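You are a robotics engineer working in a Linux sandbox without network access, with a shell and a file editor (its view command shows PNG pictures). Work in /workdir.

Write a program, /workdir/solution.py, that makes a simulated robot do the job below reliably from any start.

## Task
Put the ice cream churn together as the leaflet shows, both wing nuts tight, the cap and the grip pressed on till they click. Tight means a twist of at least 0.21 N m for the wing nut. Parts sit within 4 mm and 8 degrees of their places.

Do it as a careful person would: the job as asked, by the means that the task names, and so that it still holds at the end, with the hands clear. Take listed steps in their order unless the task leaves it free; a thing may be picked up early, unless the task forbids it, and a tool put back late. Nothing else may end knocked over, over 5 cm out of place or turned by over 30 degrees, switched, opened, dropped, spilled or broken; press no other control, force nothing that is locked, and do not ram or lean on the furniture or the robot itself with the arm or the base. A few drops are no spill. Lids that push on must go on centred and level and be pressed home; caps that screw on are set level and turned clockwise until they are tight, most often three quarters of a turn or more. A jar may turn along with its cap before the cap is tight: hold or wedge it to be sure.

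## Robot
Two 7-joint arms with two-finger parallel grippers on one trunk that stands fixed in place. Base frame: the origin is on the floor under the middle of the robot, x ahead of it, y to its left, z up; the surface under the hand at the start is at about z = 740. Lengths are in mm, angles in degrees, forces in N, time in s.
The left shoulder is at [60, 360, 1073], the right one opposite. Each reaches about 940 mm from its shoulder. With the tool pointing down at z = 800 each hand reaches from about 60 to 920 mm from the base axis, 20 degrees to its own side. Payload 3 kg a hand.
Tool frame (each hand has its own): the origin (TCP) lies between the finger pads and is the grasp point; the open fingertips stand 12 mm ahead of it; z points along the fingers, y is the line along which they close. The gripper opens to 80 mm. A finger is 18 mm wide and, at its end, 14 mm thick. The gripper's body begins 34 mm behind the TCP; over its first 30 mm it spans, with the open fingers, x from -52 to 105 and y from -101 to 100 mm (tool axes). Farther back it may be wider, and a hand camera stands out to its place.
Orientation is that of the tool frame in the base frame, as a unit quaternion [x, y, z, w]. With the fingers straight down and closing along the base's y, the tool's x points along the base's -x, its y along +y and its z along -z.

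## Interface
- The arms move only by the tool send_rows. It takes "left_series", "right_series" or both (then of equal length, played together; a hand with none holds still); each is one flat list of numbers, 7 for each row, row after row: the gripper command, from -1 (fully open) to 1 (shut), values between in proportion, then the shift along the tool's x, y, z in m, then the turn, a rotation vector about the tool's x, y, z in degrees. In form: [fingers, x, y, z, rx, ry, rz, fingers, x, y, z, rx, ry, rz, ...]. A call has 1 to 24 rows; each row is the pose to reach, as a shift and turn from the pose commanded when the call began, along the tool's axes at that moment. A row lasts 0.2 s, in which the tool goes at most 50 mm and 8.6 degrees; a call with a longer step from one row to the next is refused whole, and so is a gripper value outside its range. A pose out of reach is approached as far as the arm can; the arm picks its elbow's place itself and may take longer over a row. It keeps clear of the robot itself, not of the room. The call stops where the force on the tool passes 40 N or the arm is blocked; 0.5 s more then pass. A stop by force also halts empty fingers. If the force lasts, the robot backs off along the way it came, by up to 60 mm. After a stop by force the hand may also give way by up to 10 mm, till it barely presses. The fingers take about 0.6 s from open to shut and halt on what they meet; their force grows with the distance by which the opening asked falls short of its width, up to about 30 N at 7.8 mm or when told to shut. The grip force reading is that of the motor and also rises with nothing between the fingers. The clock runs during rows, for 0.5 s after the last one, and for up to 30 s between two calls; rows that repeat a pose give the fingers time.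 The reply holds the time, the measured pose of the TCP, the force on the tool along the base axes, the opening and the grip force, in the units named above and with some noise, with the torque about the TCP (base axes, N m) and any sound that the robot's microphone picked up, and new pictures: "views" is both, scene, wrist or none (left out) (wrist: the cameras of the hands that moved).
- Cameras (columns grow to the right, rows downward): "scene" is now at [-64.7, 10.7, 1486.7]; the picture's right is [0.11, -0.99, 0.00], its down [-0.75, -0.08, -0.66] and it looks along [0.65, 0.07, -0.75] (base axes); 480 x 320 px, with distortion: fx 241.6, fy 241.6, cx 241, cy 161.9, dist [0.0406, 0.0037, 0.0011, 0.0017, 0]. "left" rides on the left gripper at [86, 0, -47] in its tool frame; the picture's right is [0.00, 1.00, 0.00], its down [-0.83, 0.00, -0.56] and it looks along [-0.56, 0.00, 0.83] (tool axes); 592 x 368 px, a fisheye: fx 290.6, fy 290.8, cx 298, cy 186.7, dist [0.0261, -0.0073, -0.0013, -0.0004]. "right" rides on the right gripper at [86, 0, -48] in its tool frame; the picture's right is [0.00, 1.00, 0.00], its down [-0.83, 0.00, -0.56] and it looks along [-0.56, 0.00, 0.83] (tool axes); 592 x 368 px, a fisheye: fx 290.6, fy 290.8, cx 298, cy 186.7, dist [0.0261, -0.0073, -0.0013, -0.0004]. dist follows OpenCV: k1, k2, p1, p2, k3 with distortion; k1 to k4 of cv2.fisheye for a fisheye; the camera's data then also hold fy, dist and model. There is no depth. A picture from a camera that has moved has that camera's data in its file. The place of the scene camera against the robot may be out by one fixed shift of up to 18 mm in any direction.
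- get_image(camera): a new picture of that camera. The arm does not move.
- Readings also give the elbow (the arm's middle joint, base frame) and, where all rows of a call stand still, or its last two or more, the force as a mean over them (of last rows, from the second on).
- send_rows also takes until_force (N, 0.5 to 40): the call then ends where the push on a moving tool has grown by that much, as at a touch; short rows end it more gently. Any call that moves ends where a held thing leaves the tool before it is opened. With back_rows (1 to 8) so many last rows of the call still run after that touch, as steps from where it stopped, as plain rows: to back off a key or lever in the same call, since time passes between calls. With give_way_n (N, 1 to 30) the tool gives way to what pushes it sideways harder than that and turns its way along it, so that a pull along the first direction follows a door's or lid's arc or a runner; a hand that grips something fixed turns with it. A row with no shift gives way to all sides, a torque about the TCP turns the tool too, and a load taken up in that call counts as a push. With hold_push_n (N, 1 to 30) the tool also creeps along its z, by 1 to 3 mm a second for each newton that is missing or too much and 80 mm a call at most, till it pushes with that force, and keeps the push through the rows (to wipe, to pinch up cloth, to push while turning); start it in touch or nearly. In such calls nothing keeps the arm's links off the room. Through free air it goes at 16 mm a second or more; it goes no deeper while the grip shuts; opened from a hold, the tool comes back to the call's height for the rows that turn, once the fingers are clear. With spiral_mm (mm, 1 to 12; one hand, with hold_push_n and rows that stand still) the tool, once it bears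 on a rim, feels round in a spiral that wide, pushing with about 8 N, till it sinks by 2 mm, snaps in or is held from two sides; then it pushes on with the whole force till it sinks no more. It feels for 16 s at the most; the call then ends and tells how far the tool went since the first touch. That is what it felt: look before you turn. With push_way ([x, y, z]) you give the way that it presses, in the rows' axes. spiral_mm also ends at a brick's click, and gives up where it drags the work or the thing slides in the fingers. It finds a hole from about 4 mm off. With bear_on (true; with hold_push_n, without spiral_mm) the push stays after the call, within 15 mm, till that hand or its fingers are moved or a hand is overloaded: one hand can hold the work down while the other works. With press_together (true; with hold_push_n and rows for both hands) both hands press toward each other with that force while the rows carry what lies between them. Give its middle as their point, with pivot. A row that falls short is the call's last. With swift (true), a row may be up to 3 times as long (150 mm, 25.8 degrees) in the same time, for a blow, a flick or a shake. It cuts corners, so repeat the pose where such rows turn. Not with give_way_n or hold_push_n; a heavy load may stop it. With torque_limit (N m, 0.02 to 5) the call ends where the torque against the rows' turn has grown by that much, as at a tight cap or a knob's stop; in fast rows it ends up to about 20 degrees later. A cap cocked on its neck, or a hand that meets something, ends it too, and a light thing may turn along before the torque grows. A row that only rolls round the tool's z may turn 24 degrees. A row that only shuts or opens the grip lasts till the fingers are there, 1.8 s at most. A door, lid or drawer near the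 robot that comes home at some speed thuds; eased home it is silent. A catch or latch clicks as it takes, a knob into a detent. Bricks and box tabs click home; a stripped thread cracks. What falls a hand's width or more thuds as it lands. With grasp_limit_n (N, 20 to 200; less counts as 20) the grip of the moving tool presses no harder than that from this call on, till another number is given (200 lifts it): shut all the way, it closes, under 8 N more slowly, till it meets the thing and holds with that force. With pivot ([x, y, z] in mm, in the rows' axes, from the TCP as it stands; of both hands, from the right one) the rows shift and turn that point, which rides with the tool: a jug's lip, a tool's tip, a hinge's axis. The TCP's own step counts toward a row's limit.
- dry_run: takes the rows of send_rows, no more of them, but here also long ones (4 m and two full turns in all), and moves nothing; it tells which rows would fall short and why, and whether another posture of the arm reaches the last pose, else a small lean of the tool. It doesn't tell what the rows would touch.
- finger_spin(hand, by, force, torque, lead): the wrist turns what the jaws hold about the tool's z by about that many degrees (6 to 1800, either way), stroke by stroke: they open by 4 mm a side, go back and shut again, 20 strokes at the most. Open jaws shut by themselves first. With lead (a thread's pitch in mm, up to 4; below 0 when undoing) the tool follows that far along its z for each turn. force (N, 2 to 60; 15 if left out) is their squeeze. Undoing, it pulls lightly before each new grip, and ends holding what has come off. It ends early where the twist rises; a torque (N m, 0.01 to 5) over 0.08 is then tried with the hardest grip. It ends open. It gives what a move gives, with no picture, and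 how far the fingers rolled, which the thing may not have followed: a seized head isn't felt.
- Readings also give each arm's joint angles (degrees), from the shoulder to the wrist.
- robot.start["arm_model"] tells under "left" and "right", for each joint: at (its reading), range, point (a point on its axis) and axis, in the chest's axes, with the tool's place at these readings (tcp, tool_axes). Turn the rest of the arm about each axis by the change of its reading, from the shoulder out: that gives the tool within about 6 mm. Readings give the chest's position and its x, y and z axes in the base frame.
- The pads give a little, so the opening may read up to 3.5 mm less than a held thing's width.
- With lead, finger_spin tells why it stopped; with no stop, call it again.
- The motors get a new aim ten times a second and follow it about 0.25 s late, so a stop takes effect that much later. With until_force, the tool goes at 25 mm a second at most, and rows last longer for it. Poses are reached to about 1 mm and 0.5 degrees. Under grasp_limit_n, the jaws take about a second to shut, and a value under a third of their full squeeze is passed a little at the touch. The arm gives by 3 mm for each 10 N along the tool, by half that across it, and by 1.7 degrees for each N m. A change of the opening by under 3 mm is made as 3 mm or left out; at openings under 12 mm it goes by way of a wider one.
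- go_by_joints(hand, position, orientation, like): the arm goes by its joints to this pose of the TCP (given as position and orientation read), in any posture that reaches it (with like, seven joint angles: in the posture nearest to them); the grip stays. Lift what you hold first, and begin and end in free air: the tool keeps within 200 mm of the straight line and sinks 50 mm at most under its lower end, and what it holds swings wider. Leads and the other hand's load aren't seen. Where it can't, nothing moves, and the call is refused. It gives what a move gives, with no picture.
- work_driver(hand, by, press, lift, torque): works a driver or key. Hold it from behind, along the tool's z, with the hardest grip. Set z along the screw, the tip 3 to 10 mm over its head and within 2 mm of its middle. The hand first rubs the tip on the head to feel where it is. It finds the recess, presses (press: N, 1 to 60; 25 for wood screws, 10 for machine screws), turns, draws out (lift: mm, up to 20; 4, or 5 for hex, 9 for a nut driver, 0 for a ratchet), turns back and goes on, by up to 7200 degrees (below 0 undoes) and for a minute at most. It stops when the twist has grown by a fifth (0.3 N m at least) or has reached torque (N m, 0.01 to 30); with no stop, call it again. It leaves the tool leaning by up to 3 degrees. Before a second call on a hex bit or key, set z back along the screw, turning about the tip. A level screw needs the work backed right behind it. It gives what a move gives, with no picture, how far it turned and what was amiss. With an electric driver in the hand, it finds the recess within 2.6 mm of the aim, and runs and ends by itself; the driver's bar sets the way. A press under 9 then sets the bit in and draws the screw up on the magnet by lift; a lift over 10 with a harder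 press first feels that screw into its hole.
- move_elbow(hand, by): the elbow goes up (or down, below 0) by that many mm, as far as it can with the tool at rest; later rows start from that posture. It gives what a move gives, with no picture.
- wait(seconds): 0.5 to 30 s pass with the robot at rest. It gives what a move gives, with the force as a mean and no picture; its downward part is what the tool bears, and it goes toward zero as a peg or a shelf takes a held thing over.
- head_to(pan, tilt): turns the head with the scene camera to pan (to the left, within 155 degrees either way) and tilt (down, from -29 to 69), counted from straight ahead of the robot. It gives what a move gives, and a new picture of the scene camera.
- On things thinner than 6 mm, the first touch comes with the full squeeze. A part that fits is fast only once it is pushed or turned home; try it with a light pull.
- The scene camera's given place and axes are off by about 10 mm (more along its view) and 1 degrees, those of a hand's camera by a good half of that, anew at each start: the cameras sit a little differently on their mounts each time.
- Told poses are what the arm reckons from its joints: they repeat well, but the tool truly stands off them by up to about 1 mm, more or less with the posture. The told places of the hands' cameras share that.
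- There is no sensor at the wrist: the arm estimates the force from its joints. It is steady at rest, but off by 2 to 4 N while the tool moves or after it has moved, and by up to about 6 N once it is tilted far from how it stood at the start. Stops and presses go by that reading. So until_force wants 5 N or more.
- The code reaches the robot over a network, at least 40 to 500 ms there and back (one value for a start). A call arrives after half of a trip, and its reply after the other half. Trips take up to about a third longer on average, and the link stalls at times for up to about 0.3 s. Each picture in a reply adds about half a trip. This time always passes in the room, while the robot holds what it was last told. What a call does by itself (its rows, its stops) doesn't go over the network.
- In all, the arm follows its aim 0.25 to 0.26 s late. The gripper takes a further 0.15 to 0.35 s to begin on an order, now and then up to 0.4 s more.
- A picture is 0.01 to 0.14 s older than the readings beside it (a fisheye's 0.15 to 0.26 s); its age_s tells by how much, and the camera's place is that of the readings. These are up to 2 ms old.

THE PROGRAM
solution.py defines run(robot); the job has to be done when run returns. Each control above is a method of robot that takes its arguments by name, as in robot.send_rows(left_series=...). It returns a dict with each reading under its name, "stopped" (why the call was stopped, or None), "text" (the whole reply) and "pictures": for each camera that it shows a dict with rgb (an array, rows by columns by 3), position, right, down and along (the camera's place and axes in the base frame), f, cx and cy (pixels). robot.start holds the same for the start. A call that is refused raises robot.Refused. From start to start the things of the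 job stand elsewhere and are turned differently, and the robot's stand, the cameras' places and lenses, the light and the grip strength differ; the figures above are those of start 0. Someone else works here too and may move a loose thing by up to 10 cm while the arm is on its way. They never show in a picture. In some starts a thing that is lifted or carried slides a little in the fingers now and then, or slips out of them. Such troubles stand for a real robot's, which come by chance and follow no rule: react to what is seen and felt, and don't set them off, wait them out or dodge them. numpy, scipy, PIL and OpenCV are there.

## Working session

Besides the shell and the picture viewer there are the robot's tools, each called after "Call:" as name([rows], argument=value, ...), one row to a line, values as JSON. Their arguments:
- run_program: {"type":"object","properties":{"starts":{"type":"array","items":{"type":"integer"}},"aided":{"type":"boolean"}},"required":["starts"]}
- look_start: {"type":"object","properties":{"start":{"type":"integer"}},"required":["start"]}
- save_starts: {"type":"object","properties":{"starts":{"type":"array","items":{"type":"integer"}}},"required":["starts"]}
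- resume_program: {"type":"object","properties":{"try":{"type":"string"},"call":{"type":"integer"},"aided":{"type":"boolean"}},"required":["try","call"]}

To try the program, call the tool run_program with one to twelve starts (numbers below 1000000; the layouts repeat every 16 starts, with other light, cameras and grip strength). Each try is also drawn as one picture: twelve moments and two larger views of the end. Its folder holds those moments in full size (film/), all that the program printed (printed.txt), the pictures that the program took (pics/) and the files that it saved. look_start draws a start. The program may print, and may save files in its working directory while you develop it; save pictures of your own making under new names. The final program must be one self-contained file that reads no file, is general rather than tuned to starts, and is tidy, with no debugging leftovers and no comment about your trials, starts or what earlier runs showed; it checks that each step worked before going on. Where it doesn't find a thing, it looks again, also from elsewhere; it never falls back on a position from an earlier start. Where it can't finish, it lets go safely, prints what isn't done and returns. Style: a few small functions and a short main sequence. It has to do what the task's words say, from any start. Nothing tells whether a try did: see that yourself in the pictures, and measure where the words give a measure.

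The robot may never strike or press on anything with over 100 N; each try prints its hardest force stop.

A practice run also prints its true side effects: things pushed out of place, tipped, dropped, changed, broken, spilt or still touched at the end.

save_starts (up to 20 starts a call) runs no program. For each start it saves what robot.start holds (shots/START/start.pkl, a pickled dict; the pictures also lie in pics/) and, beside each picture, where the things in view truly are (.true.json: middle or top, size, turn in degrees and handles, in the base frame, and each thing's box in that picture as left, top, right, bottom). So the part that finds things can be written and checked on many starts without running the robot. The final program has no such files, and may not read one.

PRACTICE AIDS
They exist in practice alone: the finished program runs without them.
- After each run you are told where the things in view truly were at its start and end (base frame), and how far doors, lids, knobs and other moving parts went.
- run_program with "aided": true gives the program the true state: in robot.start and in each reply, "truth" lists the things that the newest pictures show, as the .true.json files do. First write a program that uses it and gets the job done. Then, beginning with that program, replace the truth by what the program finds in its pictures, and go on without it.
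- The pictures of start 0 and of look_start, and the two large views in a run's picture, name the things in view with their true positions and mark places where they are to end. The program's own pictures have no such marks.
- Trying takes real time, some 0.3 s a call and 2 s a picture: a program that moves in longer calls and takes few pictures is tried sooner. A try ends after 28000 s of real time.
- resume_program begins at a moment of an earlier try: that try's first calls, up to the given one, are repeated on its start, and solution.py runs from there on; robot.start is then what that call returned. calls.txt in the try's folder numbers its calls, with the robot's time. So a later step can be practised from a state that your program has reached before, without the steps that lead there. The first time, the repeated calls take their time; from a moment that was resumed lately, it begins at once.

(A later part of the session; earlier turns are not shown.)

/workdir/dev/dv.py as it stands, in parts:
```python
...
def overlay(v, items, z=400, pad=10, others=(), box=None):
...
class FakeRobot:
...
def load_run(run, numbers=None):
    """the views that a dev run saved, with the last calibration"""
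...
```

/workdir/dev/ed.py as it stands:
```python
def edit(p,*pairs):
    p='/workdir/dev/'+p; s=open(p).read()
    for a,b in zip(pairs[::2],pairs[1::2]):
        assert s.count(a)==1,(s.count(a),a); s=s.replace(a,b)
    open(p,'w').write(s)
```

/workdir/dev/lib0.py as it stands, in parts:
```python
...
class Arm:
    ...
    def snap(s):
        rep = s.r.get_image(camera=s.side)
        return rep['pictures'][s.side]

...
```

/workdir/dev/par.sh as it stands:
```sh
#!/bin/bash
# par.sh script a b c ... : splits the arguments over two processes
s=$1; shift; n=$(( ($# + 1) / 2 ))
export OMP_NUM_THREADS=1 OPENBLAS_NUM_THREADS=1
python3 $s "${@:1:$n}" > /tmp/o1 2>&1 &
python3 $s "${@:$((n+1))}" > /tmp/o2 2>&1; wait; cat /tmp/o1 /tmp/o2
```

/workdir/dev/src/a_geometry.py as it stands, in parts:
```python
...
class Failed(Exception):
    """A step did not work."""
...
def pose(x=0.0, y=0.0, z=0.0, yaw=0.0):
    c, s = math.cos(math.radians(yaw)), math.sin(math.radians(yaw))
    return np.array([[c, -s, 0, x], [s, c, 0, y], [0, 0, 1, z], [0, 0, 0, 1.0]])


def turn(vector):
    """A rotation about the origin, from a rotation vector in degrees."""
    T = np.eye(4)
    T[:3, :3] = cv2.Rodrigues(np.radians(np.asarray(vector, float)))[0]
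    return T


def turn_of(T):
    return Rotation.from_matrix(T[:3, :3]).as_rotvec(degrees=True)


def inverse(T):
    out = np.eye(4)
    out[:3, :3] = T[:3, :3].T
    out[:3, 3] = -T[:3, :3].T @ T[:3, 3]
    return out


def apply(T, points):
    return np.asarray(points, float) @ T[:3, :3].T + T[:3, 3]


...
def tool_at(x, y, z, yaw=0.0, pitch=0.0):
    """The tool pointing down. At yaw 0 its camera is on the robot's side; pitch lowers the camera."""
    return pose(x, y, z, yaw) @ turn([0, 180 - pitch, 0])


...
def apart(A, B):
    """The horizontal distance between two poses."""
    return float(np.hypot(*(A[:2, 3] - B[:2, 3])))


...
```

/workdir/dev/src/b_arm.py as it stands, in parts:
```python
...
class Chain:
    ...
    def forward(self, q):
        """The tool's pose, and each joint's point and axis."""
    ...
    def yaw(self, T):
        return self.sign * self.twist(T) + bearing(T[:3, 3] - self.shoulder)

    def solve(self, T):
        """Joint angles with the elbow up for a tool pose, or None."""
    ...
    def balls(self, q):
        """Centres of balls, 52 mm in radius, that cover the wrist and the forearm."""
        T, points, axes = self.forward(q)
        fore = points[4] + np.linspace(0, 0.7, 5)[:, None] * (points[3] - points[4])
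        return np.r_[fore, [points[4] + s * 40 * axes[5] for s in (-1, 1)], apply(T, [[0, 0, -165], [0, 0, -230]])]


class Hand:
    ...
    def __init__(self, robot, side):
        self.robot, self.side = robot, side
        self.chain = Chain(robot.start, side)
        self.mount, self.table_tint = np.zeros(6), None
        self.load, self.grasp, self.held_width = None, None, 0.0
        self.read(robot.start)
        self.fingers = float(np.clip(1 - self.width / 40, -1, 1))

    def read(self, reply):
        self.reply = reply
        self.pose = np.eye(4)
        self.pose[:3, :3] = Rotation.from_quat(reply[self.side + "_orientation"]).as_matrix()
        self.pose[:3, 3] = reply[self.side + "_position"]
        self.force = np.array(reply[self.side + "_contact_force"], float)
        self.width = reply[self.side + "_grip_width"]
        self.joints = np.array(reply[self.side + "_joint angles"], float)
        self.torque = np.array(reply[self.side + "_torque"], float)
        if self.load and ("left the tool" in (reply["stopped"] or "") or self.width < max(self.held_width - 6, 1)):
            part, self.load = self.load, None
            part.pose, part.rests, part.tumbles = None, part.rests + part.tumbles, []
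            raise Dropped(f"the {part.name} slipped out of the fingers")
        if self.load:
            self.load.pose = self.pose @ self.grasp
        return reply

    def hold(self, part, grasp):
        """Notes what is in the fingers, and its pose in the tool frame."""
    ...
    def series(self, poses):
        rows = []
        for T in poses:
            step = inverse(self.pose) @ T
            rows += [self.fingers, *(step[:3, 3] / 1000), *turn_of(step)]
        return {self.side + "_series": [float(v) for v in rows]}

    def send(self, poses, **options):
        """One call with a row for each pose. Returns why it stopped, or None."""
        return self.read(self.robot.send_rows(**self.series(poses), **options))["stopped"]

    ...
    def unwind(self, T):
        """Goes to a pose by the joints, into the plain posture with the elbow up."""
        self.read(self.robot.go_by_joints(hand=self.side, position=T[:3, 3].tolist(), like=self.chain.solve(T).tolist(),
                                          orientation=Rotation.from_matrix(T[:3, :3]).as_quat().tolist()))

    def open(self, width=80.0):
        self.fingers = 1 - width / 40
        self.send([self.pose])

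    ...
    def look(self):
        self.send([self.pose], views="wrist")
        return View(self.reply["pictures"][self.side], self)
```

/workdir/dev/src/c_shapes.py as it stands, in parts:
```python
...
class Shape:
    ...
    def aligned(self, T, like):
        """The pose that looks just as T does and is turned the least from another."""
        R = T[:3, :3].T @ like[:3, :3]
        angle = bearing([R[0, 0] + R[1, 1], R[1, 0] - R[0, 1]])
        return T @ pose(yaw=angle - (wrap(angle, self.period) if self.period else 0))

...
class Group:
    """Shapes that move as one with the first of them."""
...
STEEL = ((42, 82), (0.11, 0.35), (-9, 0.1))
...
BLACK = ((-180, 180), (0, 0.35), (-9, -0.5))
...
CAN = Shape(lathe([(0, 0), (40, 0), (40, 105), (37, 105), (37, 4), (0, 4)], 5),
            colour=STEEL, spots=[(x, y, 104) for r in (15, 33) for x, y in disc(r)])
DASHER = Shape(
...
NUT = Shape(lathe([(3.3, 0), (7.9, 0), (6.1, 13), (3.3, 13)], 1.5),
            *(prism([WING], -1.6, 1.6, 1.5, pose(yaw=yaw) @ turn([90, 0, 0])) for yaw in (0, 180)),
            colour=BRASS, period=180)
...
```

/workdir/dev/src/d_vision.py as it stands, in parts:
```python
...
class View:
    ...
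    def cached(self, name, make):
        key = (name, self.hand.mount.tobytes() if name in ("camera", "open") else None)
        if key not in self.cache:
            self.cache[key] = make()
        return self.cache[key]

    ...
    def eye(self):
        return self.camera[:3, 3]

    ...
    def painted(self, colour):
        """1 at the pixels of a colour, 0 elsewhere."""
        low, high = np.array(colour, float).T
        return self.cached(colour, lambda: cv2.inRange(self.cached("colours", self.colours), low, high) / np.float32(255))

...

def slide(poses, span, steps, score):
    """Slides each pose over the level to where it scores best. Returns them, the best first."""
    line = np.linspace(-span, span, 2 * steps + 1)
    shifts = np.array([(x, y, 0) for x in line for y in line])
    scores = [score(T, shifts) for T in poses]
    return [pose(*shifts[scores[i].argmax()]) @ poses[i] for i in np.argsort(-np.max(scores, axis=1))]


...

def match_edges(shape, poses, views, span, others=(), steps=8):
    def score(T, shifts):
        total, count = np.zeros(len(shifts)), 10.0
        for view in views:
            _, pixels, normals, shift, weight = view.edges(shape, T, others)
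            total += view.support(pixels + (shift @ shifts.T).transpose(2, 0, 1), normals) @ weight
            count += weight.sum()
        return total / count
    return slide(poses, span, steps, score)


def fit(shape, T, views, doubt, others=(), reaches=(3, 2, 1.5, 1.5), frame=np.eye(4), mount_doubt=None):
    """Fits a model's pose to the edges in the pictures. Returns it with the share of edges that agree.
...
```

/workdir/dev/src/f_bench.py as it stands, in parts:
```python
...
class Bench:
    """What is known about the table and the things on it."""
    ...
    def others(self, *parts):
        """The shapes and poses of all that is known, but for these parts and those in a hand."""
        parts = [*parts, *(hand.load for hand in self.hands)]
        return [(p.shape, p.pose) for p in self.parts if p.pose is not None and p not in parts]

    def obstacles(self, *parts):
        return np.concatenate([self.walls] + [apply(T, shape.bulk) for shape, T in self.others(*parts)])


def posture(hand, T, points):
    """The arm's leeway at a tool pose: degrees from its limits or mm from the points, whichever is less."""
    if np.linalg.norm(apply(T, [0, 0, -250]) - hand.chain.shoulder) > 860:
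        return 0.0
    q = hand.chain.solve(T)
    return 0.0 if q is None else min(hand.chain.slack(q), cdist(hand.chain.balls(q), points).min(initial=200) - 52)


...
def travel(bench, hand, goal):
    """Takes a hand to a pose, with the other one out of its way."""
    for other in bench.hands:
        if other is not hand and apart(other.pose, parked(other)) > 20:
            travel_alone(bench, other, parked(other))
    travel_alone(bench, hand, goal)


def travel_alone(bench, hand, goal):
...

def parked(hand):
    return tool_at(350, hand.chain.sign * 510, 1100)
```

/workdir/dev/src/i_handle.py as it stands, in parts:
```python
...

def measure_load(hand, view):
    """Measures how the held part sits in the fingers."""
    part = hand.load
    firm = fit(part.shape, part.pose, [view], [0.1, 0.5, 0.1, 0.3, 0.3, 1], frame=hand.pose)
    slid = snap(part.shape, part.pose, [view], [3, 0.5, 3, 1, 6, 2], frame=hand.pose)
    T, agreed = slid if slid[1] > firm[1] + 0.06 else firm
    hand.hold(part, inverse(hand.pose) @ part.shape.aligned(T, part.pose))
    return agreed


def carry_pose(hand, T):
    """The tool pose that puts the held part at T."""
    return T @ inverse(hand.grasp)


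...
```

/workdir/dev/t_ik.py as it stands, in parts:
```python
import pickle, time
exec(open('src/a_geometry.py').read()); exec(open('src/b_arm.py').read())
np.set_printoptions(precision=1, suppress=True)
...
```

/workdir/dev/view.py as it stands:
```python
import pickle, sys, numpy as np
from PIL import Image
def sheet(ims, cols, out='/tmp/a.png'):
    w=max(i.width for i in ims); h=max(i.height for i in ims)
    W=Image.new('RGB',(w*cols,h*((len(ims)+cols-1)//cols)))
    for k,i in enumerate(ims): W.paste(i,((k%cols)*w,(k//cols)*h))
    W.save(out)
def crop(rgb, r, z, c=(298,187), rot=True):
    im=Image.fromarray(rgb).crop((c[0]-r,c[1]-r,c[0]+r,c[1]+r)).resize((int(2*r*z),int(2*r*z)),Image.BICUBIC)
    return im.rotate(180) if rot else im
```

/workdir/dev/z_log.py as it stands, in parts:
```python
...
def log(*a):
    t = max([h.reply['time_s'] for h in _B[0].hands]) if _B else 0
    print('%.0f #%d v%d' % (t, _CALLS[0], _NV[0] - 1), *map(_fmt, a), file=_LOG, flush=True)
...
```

View /tmp/a.png

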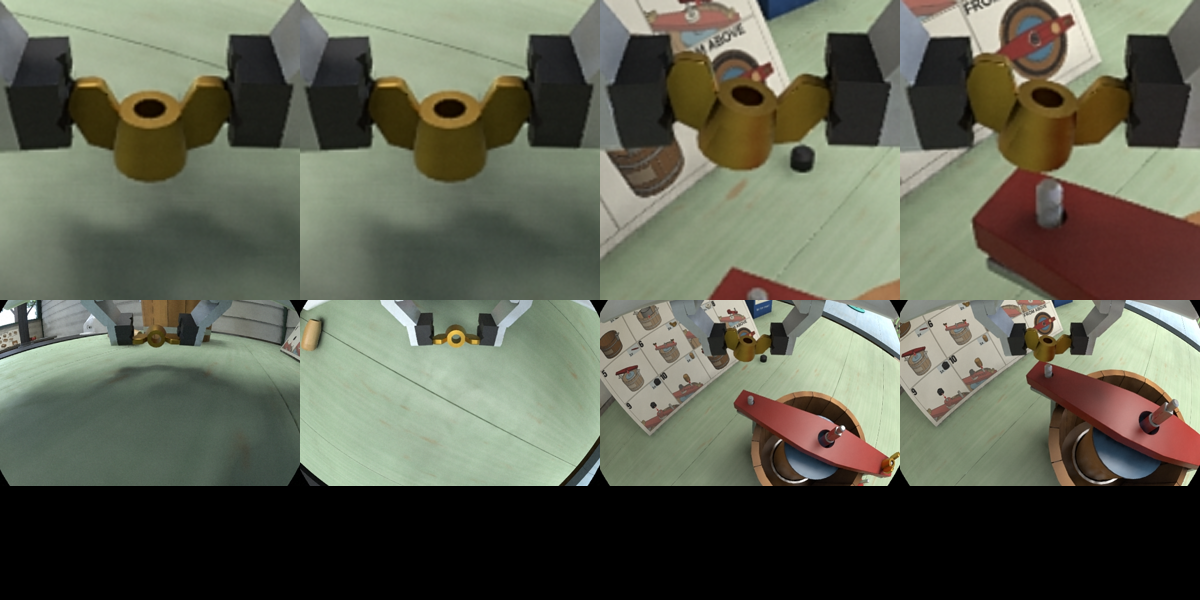

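```bash
cd /workdir/dev; python3 - <<'EOF'
from ed import edit
edit('src/d_vision.py','''def slide(poses, span, steps, score):
    """Slides each pose over the level to where it scores best. Returns them, the best first."""
    line = np.linspace(-span, span, 2 * steps + 1)
    shifts = np.array([(x, y, 0) for x in line for y in line])
''','''def slide(poses, span, steps, score, plane=np.eye(3)[:2]):
    """Slides each pose within a plane to where it scores best. Returns them, the best first."""
    line = np.linspace(-span, span, 2 * steps + 1)
    shifts = np.array(list(itertools.product(line, line))) @ plane
''','''def match_edges(shape, poses, views, span, others=(), steps=8):''','''def match_edges(shape, poses, views, span, others=(), steps=8, **options):''',
'''        return total / count
    return slide(poses, span, steps, score)''','''        return total / count
    return slide(poses, span, steps, score, **options)''',
'''        """1 at the pixels of a colour, 0 elsewhere."""
        low, high = np.array(colour, float).T
        return self.cached(colour, lambda: cv2.inRange(self.cached("colours", self.colours), low, high) / np.float32(255))''',
'''        """1 at the pixels of a colour, or of one of several, and 0 elsewhere."""
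        masks = (cv2.inRange(self.cached("colours", self.colours), *bounds.T) for bounds in np.reshape(colour, (-1, 3, 2)) * 1.0)
        return self.cached(colour, lambda: np.max(list(masks), axis=0) / np.float32(255))''')
edit('src/c_shapes.py','''colour=STEEL, spots''','''colour=(STEEL, BLACK), spots''')
EOF
cat > t_x.py <<'EOF'
from dv import *
V,H,b=load_run('024_start23',{113,114,115,116}); ims=[]
def wide(shape,T,v):
    turned=[v.tool@turn([rx,ry,0])@inverse(v.tool)@T for rx in (-10,0,10) for ry in range(-24,25,8)]
    found=match_edges(shape,turned,[v],8,plane=v.tool[:3,[0,2]].T)[:4]
    return max((fit(shape,T,[v],[3,1,3,5,6,5],reaches=(4,3,2,2,1.5),frame=v.tool) for T in found),key=lambda x:x[1])
g=inverse(V[114].tool)@V[114].poses[V[114].d['load']]
for k in (114,115,116):
    v=V[k]; t=time.time(); T,a=wide(NUT,v.tool@g,v); d=inverse(v.tool)@T
    print(k,a,(d-g)[:3,3],turn_of(d@inverse(g)),time.time()-t); ims.append(overlay(v,[(NUT,T)],300))
sheet(ims,3)
EOF
python3 t_x.py
```

```text
114 0.799112626831303 [-0.38  3.47 -3.13] [-14.32  -0.59  -1.23] 0.08300232887268066
115 0.7808879020233309 [-0.15  3.59 -3.2 ] [-14.6   -0.25  -0.91] 0.07764387130737305
116 0.7320355967648566 [-0.36  3.58 -2.83] [-14.35  -0.29  -1.01] 0.07618951797485352
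```

```bash
cd /workdir/dev; cat > t_x.py <<'EOF'
import re,glob,numpy as np,collections
from scipy.spatial.transform import Rotation as R
S=collections.defaultdict(list)
for f in sorted(glob.glob('/workdir/runs/02[34]_start*/log.txt')):
    cur=[];name=None
    for l in open(f):
        m=re.search(r'plan (\w+( nut)?) ',l)
        if m:
            name=m.group(1); cur=[]
        m=re.search(r'measure_load \w+ -> ([\d.]+) (\[.*\])',l)
        if m:
            g=np.array(eval(m.group(2))); cur.append(g)
            S[name].append((float(m.group(1)),np.linalg.norm(g[:3]-cur[0][:3]),np.degrees((R.from_rotvec(g[3:],degrees=True)*R.from_rotvec(cur[0][3:],degrees=True).inv()).magnitude())))
for n,v in S.items():
    v=np.array(v); print(n,len(v),'agree',np.percentile(v[:,0],[0,5,50]).round(2),'shift',np.percentile(v[:,1],[90,100]).round(1),'turn',np.percentile(v[:,2],[90,100]).round(1))
S=collections.defaultdict(list)
for f in sorted(glob.glob('/workdir/runs/02[34]_start*/log.txt')):
    for l in open(f):
        m=re.search(r'inspect \w+ (\w+( nut)?) -> ([\d.]+)',l)
        if m: S[m.group(1)].append(float(m.group(3)))
print({n:np.percentile(v,[0,50]).round(2).tolist() for n,v in S.items()})
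EOF
python3 t_x.py
```

```text
None 122 agree [0.49 0.62 0.74] shift [ 96.1 107.7] turn [151.1 165.1]
can 28 agree [0.6  0.6  0.74] shift [1.  1.7] turn [0.3 0.5]
dasher 42 agree [0.48 0.49 0.76] shift [1.3 1.6] turn [0.4 0.5]
lid 28 agree [0.72 0.73 0.78] shift [0.7 0.9] turn [0.4 0.7]
yoke 28 agree [0.61 0.64 0.78] shift [2.  4.7] turn [0.3 0.4]
wing nut 86 agree [0.18 0.65 0.79] shift [1.1 3.8] turn [0.6 6.3]
bush 12 agree [0.56 0.58 0.66] shift [1.1 1.4] turn [1.  1.6]
crank 14 agree [0.58 0.61 0.68] shift [1.4 1.5] turn [0.4 0.5]
cap 12 agree [0.7  0.71 0.78] shift [0.5 0.5] turn [0.2 0.3]
grip 22 agree [0.27 0.37 0.61] shift [1.7 5.4] turn [0.6 7.6]
tub 4 agree [0.17 0.18 0.26] shift [6.2 7.4] turn [2.2 2.7]
{'can': [0.67, 0.77], 'dasher': [0.59, 0.66], 'lid': [0.57, 0.74], 'yoke': [0.79, 0.84], 'wing nut': [0.37, 0.69], 'bush': [0.77, 0.87], 'crank': [0.63, 0.66], 'cap': [0.72, 0.76], 'grip': [0.56, 0.66]}
```

```bash
cd /workdir/runs; for d in 023_start2 024_start17 024_start20 024_start22; do echo $d; grep -A100 'CHECKPOINT cap' $d/log.txt | grep -E 'measure_load|plan ' | cut -d' ' -f3- | cut -c1-140 | sed 's/measure_load//'; done | head -40
```

```text
023_start2
v150  right -> 0.51 [-22.9, -0.05, 19.93, -45.34, -46.66, 81.71]
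v151  right -> 0.49 [-22.17, 0.01, 19.02, -47.03, -46.55, 80.72]
v155  right -> 0.56 [-0.01, -0.52, 31.08, 0.0, -0.07, 45.0]
v156  right -> 0.75 [-0.96, 0.6, 32.3, 0.68, 1.63, 45.0]
v157  right -> 0.72 [-0.95, 0.37, 32.3, 0.73, 1.62, 45.0]
v158  right -> 0.75 [-0.92, 0.55, 32.43, 0.67, 1.52, 45.0]
024_start17
v146 plan grip <851.2 -265.6 751.9 y65.4 l90.0> (Tr(right yp[ 30. -15.] w25 goal<618.5 -183.7 752.5 y-60.0 l90.0>) c258 False)
v150  right -> 0.44 [-27.83, -0.16, -5.17, -82.2, -82.21, 59.91]
v151  right -> 0.37 [-22.54, 0.14, -4.22, -76.64, -76.92, 64.38]
v151 plan grip <618.5 -183.7 752.5 y-60.0 l90.0> (Tr(left yp[-150.  -60.] w25 goal<546.4 -176.9 743.0 y120.0 l20.0>) c167 False)
v155  left -> 0.53 [-25.68, -0.3, 8.73, -60.17, -59.05, 74.32]
v156  left -> 0.62 [-24.78, -0.38, 8.03, -59.57, -59.05, 74.79]
v156 plan grip <546.4 -176.9 740.0 y120.0 l0.0> (Tr(left yp[-57.   0.] w25 goal<619.6 42.8 906.4 y137.9 l0.0>) c2 True)
v160  left -> 0.70 [-0.18, -0.06, 30.86, -0.21, -0.02, 165.0]
v161  left -> 0.60 [-0.44, -0.52, 30.73, -0.63, -0.12, 165.0]
v162  left -> 0.64 [-0.4, -0.35, 30.87, -0.66, -0.1, 165.0]
v163  left -> 0.69 [-0.5, -0.55, 30.86, -0.82, -0.1, 165.0]
024_start20
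v147 plan grip <843.1 -92.6 752.3 y160.9 l90.0> (Tr(right yp[ 30. -20.] w42 goal<686.8 -175.8 752.5 y20.9 l90.0>) c348 False)
v151  right -> 0.80 [-4.31, 20.7, 3.4, -90.41, -22.29, -9.17]
v152  right -> 0.75 [-2.69, 20.38, 3.61, -89.88, -22.15, -9.21]
v152 plan grip <686.8 -175.8 752.5 y20.9 l90.0> (Tr(right yp[-60. -60.] w25 goal<697.1 -195.0 740.0 y-150.0 l0.0>) c156 False)
v155 plan grip <690.6 -174.5 751.6 y21.4 l90.0> (Tr(right yp[120.  35.] w25 goal<699.0 -198.3 741.5 y-150.0 l10.0>) c164 False)
v159  right -> 0.79 [16.36, -0.93, 25.51, -33.62, 33.76, -85.39]
v160  right -> 0.66 [16.7, 0.77, 25.63, -33.88, 33.27, -85.23]
v160 plan grip <699.0 -198.3 740.0 y-150.0 l0.0> (Tr(right yp[54.  0.] w25 goal<538.5 -40.3 906.7 y-141.3 l0.0>) c18 True)
v164  right -> 0.52 [-0.5, 0.22, 31.23, 0.25, -0.08, -165.0]
v165  right -> 0.67 [-0.57, 0.68, 31.2, 0.31, -0.29, -165.0]
v166  right -> 0.65 [-0.4, 0.65, 31.43, 0.08, -0.32, -165.0]
v167  right -> 0.64 [-0.43, 0.26, 31.34, 0.08, -0.31, -165.0]
024_start22
v147 plan grip <752.3 -392.2 751.8 y-84.7 l90.0> (Tr(right yp[150. -60.] w25 goal<545.0 190.4 743.0 y60.0 l20.0>) c270 False)
v151  right -> 0.27 [-26.82, -0.24, 9.78, -61.32, -62.38, 74.32]
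v152  right -> 0.48 [-28.09, -1.18, 9.27, -61.49, -62.94, 74.33]
v152 plan grip <545.0 190.4 740.0 y60.0 l0.0> (Tr(right yp[44.  0.] w25 goal<616.9 -136.6 907.0 y29.3 l0.0>) c1 True)
v156  right -> 0.47 [-0.44, 0.02, 30.44, 0.86, 0.49, 15.0]
v157  right -> 0.54 [-0.8, 0.48, 31.05, 0.2, 0.14, 15.0]
v158  right -> 0.59 [0.61, 0.31, 29.99, 0.71, 0.6, 15.0]
```

```bash
cd /workdir/dev; cat > t_x.py <<'EOF'
from dv import *
import collections
S=collections.defaultdict(list)
for run in ('024_start26','024_start17','024_start22','023_start5'):
    V,H,b=load_run(run); out=[]
    for k,v in V.items():
        if v.d['by'] not in ('sight','regrip','inspect','tighten','lower_dasher') or k+1 not in V: continue
        st=V[k+1].d['state']['parts']; fr=[0,2] if st[2][1] else [0]
        g=Group([(b.parts[i].shape,st[i][0]) for i in fr]); oth=[(p.shape,T) for j,(p,(T,f)) in enumerate(zip(b.parts,st)) if j not in fr and T is not None and j!=v.d['load']]
        a=fit(g,st[0][0],[v],[2,2,1,0,0,1],oth)[1]; ld=v.d['load']
        if run=='024_start26' and k>92: out.append((k,round(a,2))); continue
        S[v.d['by']+(b.parts[ld].name if ld is not None else '')].append(a)
    print(out)
for n,v in S.items(): print(n,len(v),np.percentile(v,[0,10,50]).round(2))
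EOF
python3 t_x.py
```

```text
[(105, 0.18), (106, 0.17), (107, 0.15), (108, 0.2), (109, 0.2), (110, 0.22)]
[]
[]
[]
sightcan 12 [0.5  0.52 0.7 ]
inspect 57 [0.61 0.7  0.8 ]
sightdasher 12 [0.65 0.68 0.86]
lower_dasherdasher 8 [0.65 0.66 0.81]
sightlid 12 [0.7  0.73 0.76]
sightyoke 12 [0.62 0.64 0.81]
sightwing nut 18 [0.67 0.7  0.76]
regrip 79 [0.62 0.66 0.7 ]
tighten 10 [0.62 0.65 0.72]
sightbush 6 [0.75 0.77 0.81]
sightcrank 6 [0.84 0.84 0.86]
sightcap 6 [0.79 0.8  0.82]
sightgrip 6 [0.73 0.73 0.81]
```

```bash
cd /workdir/runs; grep -h 'tighten.*True' 02[34]_start*/log.txt | sed 's/.*idle/idle/' | sed -E 's/\[(-?[0-9]+, )*((-?[0-9]+, ){5}-?[0-9]+)\]/[\2]/' | cut -c1-100
```

```text
idle -0.03 0.08 Mz [0, -3, 9, 20, 20, 41] 12.20 tub <515.5 20.9 740.3 y-174.6 l0.0>
idle -0.01 0.06 Mz [-1, 26, 27, 34, 46] 12.70 tub <520.0 14.9 740.5 y174.8 l0.0>
idle -0.04 0.10 Mz [7, 5, 18, 22, 24, 38] 12.80 tub <567.2 63.2 740.4 y-81.6 l0.0>
idle 0.01 0.08 Mz [15, 22, 27, 14, 33, 47] 12.50 tub <580.4 138.7 740.4 y-173.9 l0.0>
idle -0.04 0.07 Mz [1, 18, 33, 34] 12.70 tub <628.5 95.2 740.9 y-95.3 l0.0>
idle -0.07 0.06 Mz [-4, 12, 33, 38] 12.70 tub <633.0 98.2 740.1 y-101.0 l0.0>
idle -0.02 0.07 Mz [8, 8, 30, 30, 24, 33] 12.70 tub <555.2 13.9 740.4 y-110.1 l0.0>
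idle -0.04 0.06 Mz [20, 24, 19, 29, 27, 29] 12.70 tub <558.9 14.8 740.9 y-111.2 l0.0>
idle 0.02 0.08 Mz [8, 22, 26, 24, 39, 55] 13.20 tub <621.7 -85.8 740.2 y-87.6 l0.0>
idle 0.05 0.08 Mz [23, 44, 45] 12.40 tub <617.5 -78.5 740.4 y-90.1 l0.0>
idle -0.05 0.09 Mz [23, 32, 16, 20, 43] 12.60 tub <555.8 122.4 740.7 y-172.2 l0.0>
idle -0.08 0.08 Mz [2, 1, 10, 25, 13, 36] 12.50 tub <621.6 106.8 740.4 y-87.8 l0.0>
```

```bash
cd /workdir/dev; cat > t_x.py <<'EOF'
from dv import *
import collections
S=collections.defaultdict(list)
for run in sorted(glob.glob('/workdir/runs/02[34]_start*')):
    ds=[pickle.load(open(f,'rb')) for f in sorted(glob.glob(run+'/v*.pkl'))]; b=Bench(FakeRobot(0)); ref=None
    for d,n in zip(ds,ds[1:]):
        i=d['load']
        if i is None: continue
        if d['by']=='take': ref=inverse(d['pose'])@d['state']['parts'][i][0]; continue
        g=inverse(d['pose'])@d['state']['parts'][i][0]; m=g@inverse(ref)
        S[b.parts[i].name].append((np.linalg.norm(m[:3,3]),np.linalg.norm(turn_of(m))))
for n,v in S.items(): print(n,len(v),np.percentile(v,[50,90,100],axis=0).T.round(1).tolist())
EOF
python3 t_x.py
```

```text
can 33 [[1.1, 1.8, 2.2], [0.3, 0.6, 0.7]]
dasher 55 [[0.6, 1.8, 2.4], [0.3, 0.7, 1.0]]
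lid 33 [[0.5, 1.1, 1.8], [0.3, 0.5, 0.6]]
yoke 33 [[0.5, 1.0, 4.7], [0.4, 0.6, 1.8]]
wing nut 70 [[0.5, 1.1, 3.4], [0.4, 1.2, 2.1]]
bush 12 [[0.3, 1.3, 1.5], [0.2, 2.2, 2.4]]
crank 13 [[0.9, 2.8, 3.2], [1.1, 1.6, 2.6]]
cap 12 [[0.8, 1.0, 1.1], [0.2, 0.4, 0.5]]
grip 18 [[0.9, 2.0, 2.4], [0.8, 2.2, 3.0]]
tub 2 [[1.9, 2.9, 3.2], [0.9, 1.4, 1.5]]
```

```bash
cd /workdir/dev; cp -r src src_v2; python3 - <<'EOF'
from ed import edit
edit('src/b_arm.py',
'''        """Centres of balls, 52 mm in radius, that cover the wrist and the forearm."""
        T, points, axes = self.forward(q)
        fore = points[4] + np.linspace(0, 0.7, 5)[:, None] * (points[3] - points[4])
        return np.r_[fore, [points[4] + s * 40 * axes[5] for s in (-1, 1)], apply(T, [[0, 0, -165], [0, 0, -230]])]''',
'''        """Centres of balls, 52 mm in radius, that cover the wrist and the forearm."""
        T, points, axes = self.forward(q)
        fore = points[4] + np.linspace(0, 0.7, 5)[:, None] * (points[3] - points[4])
        sides = np.array([[75], [50]]) * axes[5]
        return np.r_[fore, fore[:2] + sides, fore[:2] - sides, apply(T, [[0, 0, -165], [0, 0, -230]])]''',
'''        self.load, self.grasp, self.held_width = None, None, 0.0
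''','''        self.load, self.grasp, self.planned, self.held_width = None, None, None, 0.0
        self.clicks = 0
''',
'''        self.torque = np.array(reply[self.side + "_torque"], float)
''','''        self.torque = np.array(reply[self.side + "_torque"], float)
        for line in reply["text"].splitlines():
            if line.startswith("heard"):
                self.clicks += line.count("snap") + line.count("click") - line.count("pop")
''',
'''        return reply

    def hold''','''
    def call(self, control, **arguments):
        """Works one of the robot's controls. Returns why it stopped, or None."""
        try:
            self.read(getattr(self.robot, control)(**arguments))
        except self.robot.Refused as refusal:
            raise Failed(f"the {self.side} arm refused a move: {refusal}") from None
        return self.reply["stopped"]

    def hold''',
'''self.read(self.robot.send_rows(**self.series(poses), **options))["stopped"]''','''self.call("send_rows", **self.series(poses), **options)''',
'''        self.read(self.robot.go_by_joints(hand=self.side, position=T[:3, 3].tolist(), like=self.chain.solve(T).tolist(),
                                          orientation=Rotation.from_matrix(T[:3, :3]).as_quat().tolist()))''',
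'''        self.call("go_by_joints", hand=self.side, position=T[:3, 3].tolist(), like=self.chain.solve(T).tolist(),
                  orientation=Rotation.from_matrix(T[:3, :3]).as_quat().tolist())''')
edit('src/f_bench.py',
'''    """The arm's leeway at a tool pose: degrees from its limits or mm from the points, whichever is less."""''',
'''    """The arm's leeway at a tool pose: degrees from its limits or steps of 2 mm from the points, whichever is less."""''',
'''cdist(hand.chain.balls(q), points).min(initial=200) - 52)''','''cdist(hand.chain.balls(q), points).min(initial=200) / 2 - 26)''',
'''        if other is not hand and apart(other.pose, parked(other)) > 20:
            travel_alone(bench, other, parked(other))
''','''        if other is not hand:
            park(bench, other)
''',
'''def parked(hand):
    return tool_at(350, hand.chain.sign * 510, 1100)
''','''def parked(hand):
    return tool_at(350, hand.chain.sign * 510, 1100)


def park(bench, hand):
    """Takes a hand out of the way, and there brings its elbow up again."""
    if apart(hand.pose, parked(hand)) > 20:
        travel_alone(bench, hand, parked(hand))
        if abs(hand.joints[2]) > 25:
            hand.unwind(parked(hand))


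def handiest(bench, poses):
    """The hand and the one of these tool poses that leave enough leeway and take the least moving."""
    points = bench.obstacles()

    def merit(option):
        hand, T = option
        return min(posture(hand, T, points), 25) - apart(hand.pose, T) / 200 - abs(hand.chain.yaw(T) - hand.chain.yaw(hand.pose)) / 60
    return max(itertools.product(bench.hands, poses), key=merit)
''')
s=open('src/i_handle.py').read()
a=s.index('def measure_load'); b=s.index('def carry_pose')
s=s[:a]+'''def search_load(hand, view, others):
    """The best fit for a held part that has slid and turned between the pads by more than a little."""
    shape, tool = hand.load.shape, hand.pose
    turns = itertools.product(range(-16, 17, 8), range(-24, 25, 8), (-10, 0, 10) if shape.radius > 30 else (0,))
    poses = match_edges(shape, [tool @ turn(angles) @ hand.grasp for angles in turns], [view], 9, others, plane=tool[:3, ::2].T)
    return max((snap(shape, T, [view], [3, 2, 3, 5, 6, 5], others, tool) for T in poses[:6]), key=lambda item: item[1])


def measure_load(hand, view, others=()):
    """Measures how the held part sits in the fingers. Returns the share of its edges that agree."""
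    part = hand.load
    best = fit(part.shape, part.pose, [view], [0.1, 0.5, 0.1, 0.3, 0.3, 1], others, frame=hand.pose)
    loose = snap(part.shape, part.pose, [view], [3, 0.5, 3, 1, 6, 2], others, hand.pose)
    best = loose if loose[1] > best[1] + 0.06 else best
    if best[1] < 0.65:
        far = search_load(hand, view, others)
        best = far if far[1] > best[1] + 0.13 else best
    hand.hold(part, inverse(hand.pose) @ part.shape.aligned(best[0], part.pose))
    return best[1]


def check_load(bench, hand):
    """Measures the held part, and fails if it has slid so far that it has to be taken anew. Returns the picture."""
    view = hand.look()
    measure_load(hand, view, bench.others())
    slid = hand.grasp @ inverse(hand.planned)
    if np.linalg.norm(slid[:3, 3]) > 6 or np.linalg.norm(turn_of(slid)) > 5:
        raise Failed(f"the {hand.load.name} slid in the fingers")
    return view


'''+s[b:]
open('src/i_handle.py','w').write(s)
EOF
cat > t_slide.py <<'EOF'
from dv import *
import collections
rng=np.random.default_rng(0); S=collections.defaultdict(list)
class HH:
    def hold(s,p,g): s.grasp=g; p.pose=s.pose@g
for run in sys.argv[1:]:
    V,H,b=load_run(run)
    for k,v in V.items():
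        i=v.d['load']
        if i is None or k+1 not in V or V[k+1].d['load']!=i or v.d['by']=='take' or i==0: continue
        g=inverse(V[k+1].tool)@V[k+1].poses[i]; p=b.parts[i]; h=HH(); h.pose=v.tool; h.load=p
        for rep in range(3):
            ax=rng.normal(size=3); ax*=rng.uniform(5,18)/np.linalg.norm(ax); sh=rng.uniform(-6,6,3)*[1,0.2,1]
            if rep==0: ax*=0; sh*=0
            h.hold(p,pose(*sh)@turn(ax)@g); t=time.time(); a=measure_load(h,v); m=p.shape.aligned(h.grasp,g)@inverse(g)
            S[p.name+('0' if rep==0 else '')].append((np.linalg.norm(apply(m,apply(g,[0,0,0]))-g[:3,3])<2 and np.linalg.norm(turn_of(m))<2.5,a,time.time()-t))
for n,v in S.items(): v=np.array(v); print(n,len(v),'ok %.2f'%v[:,0].mean(),'bad agree',v[v[:,0]==0,1].round(2)[:6],'t %.1f'%v[:,2].max())
EOF
./par.sh t_slide.py 024_start17 024_start22 | grep -v '0 [0-9]* ok 1.00'
```

```text
can 4 ok 1.00 bad agree [] t 0.2
dasher 8 ok 0.75 bad agree [0.35 0.41] t 1.0
lid 4 ok 1.00 bad agree [] t 0.3
yoke 4 ok 0.50 bad agree [0.49 0.43] t 0.2
wing nut 8 ok 0.62 bad agree [0.78 0.62 0.58] t 0.2
bush 4 ok 0.50 bad agree [0.67 0.66] t 0.1
crank 4 ok 0.75 bad agree [0.18] t 0.3
cap 4 ok 1.00 bad agree [] t 0.1
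grip 4 ok 0.50 bad agree [0.65 0.62] t 0.1
can 4 ok 1.00 bad agree [] t 0.2
dasher 8 ok 0.62 bad agree [0.56 0.21 0.49] t 1.0
lid 4 ok 1.00 bad agree [] t 0.2
yoke 4 ok 0.50 bad agree [0.63 0.41] t 0.2
wing nut 8 ok 0.75 bad agree [0.85 0.77] t 0.2
bush 4 ok 1.00 bad agree [] t 0.1
crank 4 ok 0.50 bad agree [0.46 0.52] t 0.4
cap 4 ok 1.00 bad agree [] t 0.1
grip 4 ok 0.25 bad agree [0.61 0.63 0.7 ] t 0.1
```

```bash
cd /workdir/dev; python3 - <<'EOF'
from ed import edit
edit('src/i_handle.py','''    return max((snap(shape, T, [view], [3, 2, 3, 5, 6, 5], others, tool) for T in poses[:6]), key=lambda item: item[1])
''','''    fits = [snap(shape, T, [view], [3, 2, 3, 5, 6, 5], others, tool) for T in [hand.load.pose, *poses[:8]]]
    return snap(shape, max(fits, key=lambda item: item[1])[0], [view], [3, 2, 3, 5, 6, 5], others, tool)
''','''    best = loose if loose[1] > best[1] + 0.06 else best
    if best[1] < 0.65:
        far = search_load(hand, view, others)
        best = far if far[1] > best[1] + 0.13 else best
''','''    best = loose if loose[1] > best[1] + 0.06 else best
    far = search_load(hand, view, others)
    best = far if far[1] > best[1] + 0.1 else best
''')
edit('t_slide.py',"or k+1 not in V or V[k+1].d['load']!=i ","","g=inverse(V[k+1].tool)@V[k+1].poses[i]; p=b.parts[i]; h=HH(); h.pose=v.tool; h.load=p",
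"g=inverse(v.tool)@v.poses[i]; p=b.parts[i]; h=HH(); h.pose=v.tool; h.load=p; h.hold(p,g)","<2 and np.linalg.norm(turn_of(m))<2.5,a,time.time()-t))","<2.5 and np.linalg.norm(turn_of(m))<3,a,time.time()-t,np.linalg.norm(turn_of(h.grasp@inverse(pose(*sh)@turn(ax)@g)))>5 or np.linalg.norm(turn_of(m))<4))",
"'t %.1f'%v[:,2].max()","'t %.1f'%v[:,2].max(),'noticed %.2f'%v[:,3].mean()")
EOF
./par.sh t_slide.py 024_start17 024_start22 | grep -v '0 [0-9]* ok 1.00'
```

```text
can 6 ok 1.00 bad agree [] t 0.3 noticed 1.00
dasher 10 ok 0.80 bad agree [0.43 0.35] t 1.4 noticed 1.00
lid 6 ok 1.00 bad agree [] t 0.3 noticed 1.00
yoke 6 ok 0.83 bad agree [0.68] t 0.3 noticed 1.00
wing nut 20 ok 0.85 bad agree [0.74 0.59 0.65] t 0.3 noticed 0.95
bush 6 ok 0.33 bad agree [0.71 0.68 0.74 0.74] t 0.1 noticed 0.67
crank 6 ok 0.17 bad agree [0.37 0.35 0.41 0.21 0.41] t 0.5 noticed 0.83
cap 6 ok 1.00 bad agree [] t 0.1 noticed 1.00
grip0 5 ok 0.80 bad agree [0.51] t 0.2 noticed 1.00
grip 10 ok 0.60 bad agree [0.42 0.51 0.58 0.53] t 0.2 noticed 1.00
can 6 ok 1.00 bad agree [] t 0.2 noticed 1.00
dasher 10 ok 0.80 bad agree [0.49 0.4 ] t 1.3 noticed 1.00
lid 6 ok 1.00 bad agree [] t 0.3 noticed 1.00
yoke 6 ok 1.00 bad agree [] t 0.2 noticed 1.00
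wing nut 18 ok 0.83 bad agree [0.67 0.77 0.78] t 0.2 noticed 1.00
bush 6 ok 1.00 bad agree [] t 0.2 noticed 1.00
crank 8 ok 0.62 bad agree [0.42 0.31 0.37] t 0.5 noticed 1.00
cap 6 ok 1.00 bad agree [] t 0.1 noticed 1.00
grip0 4 ok 0.75 bad agree [0.7] t 0.1 noticed 1.00
grip 8 ok 0.38 bad agree [0.52 0.63 0.6  0.57 0.63] t 0.1 noticed 0.88
```

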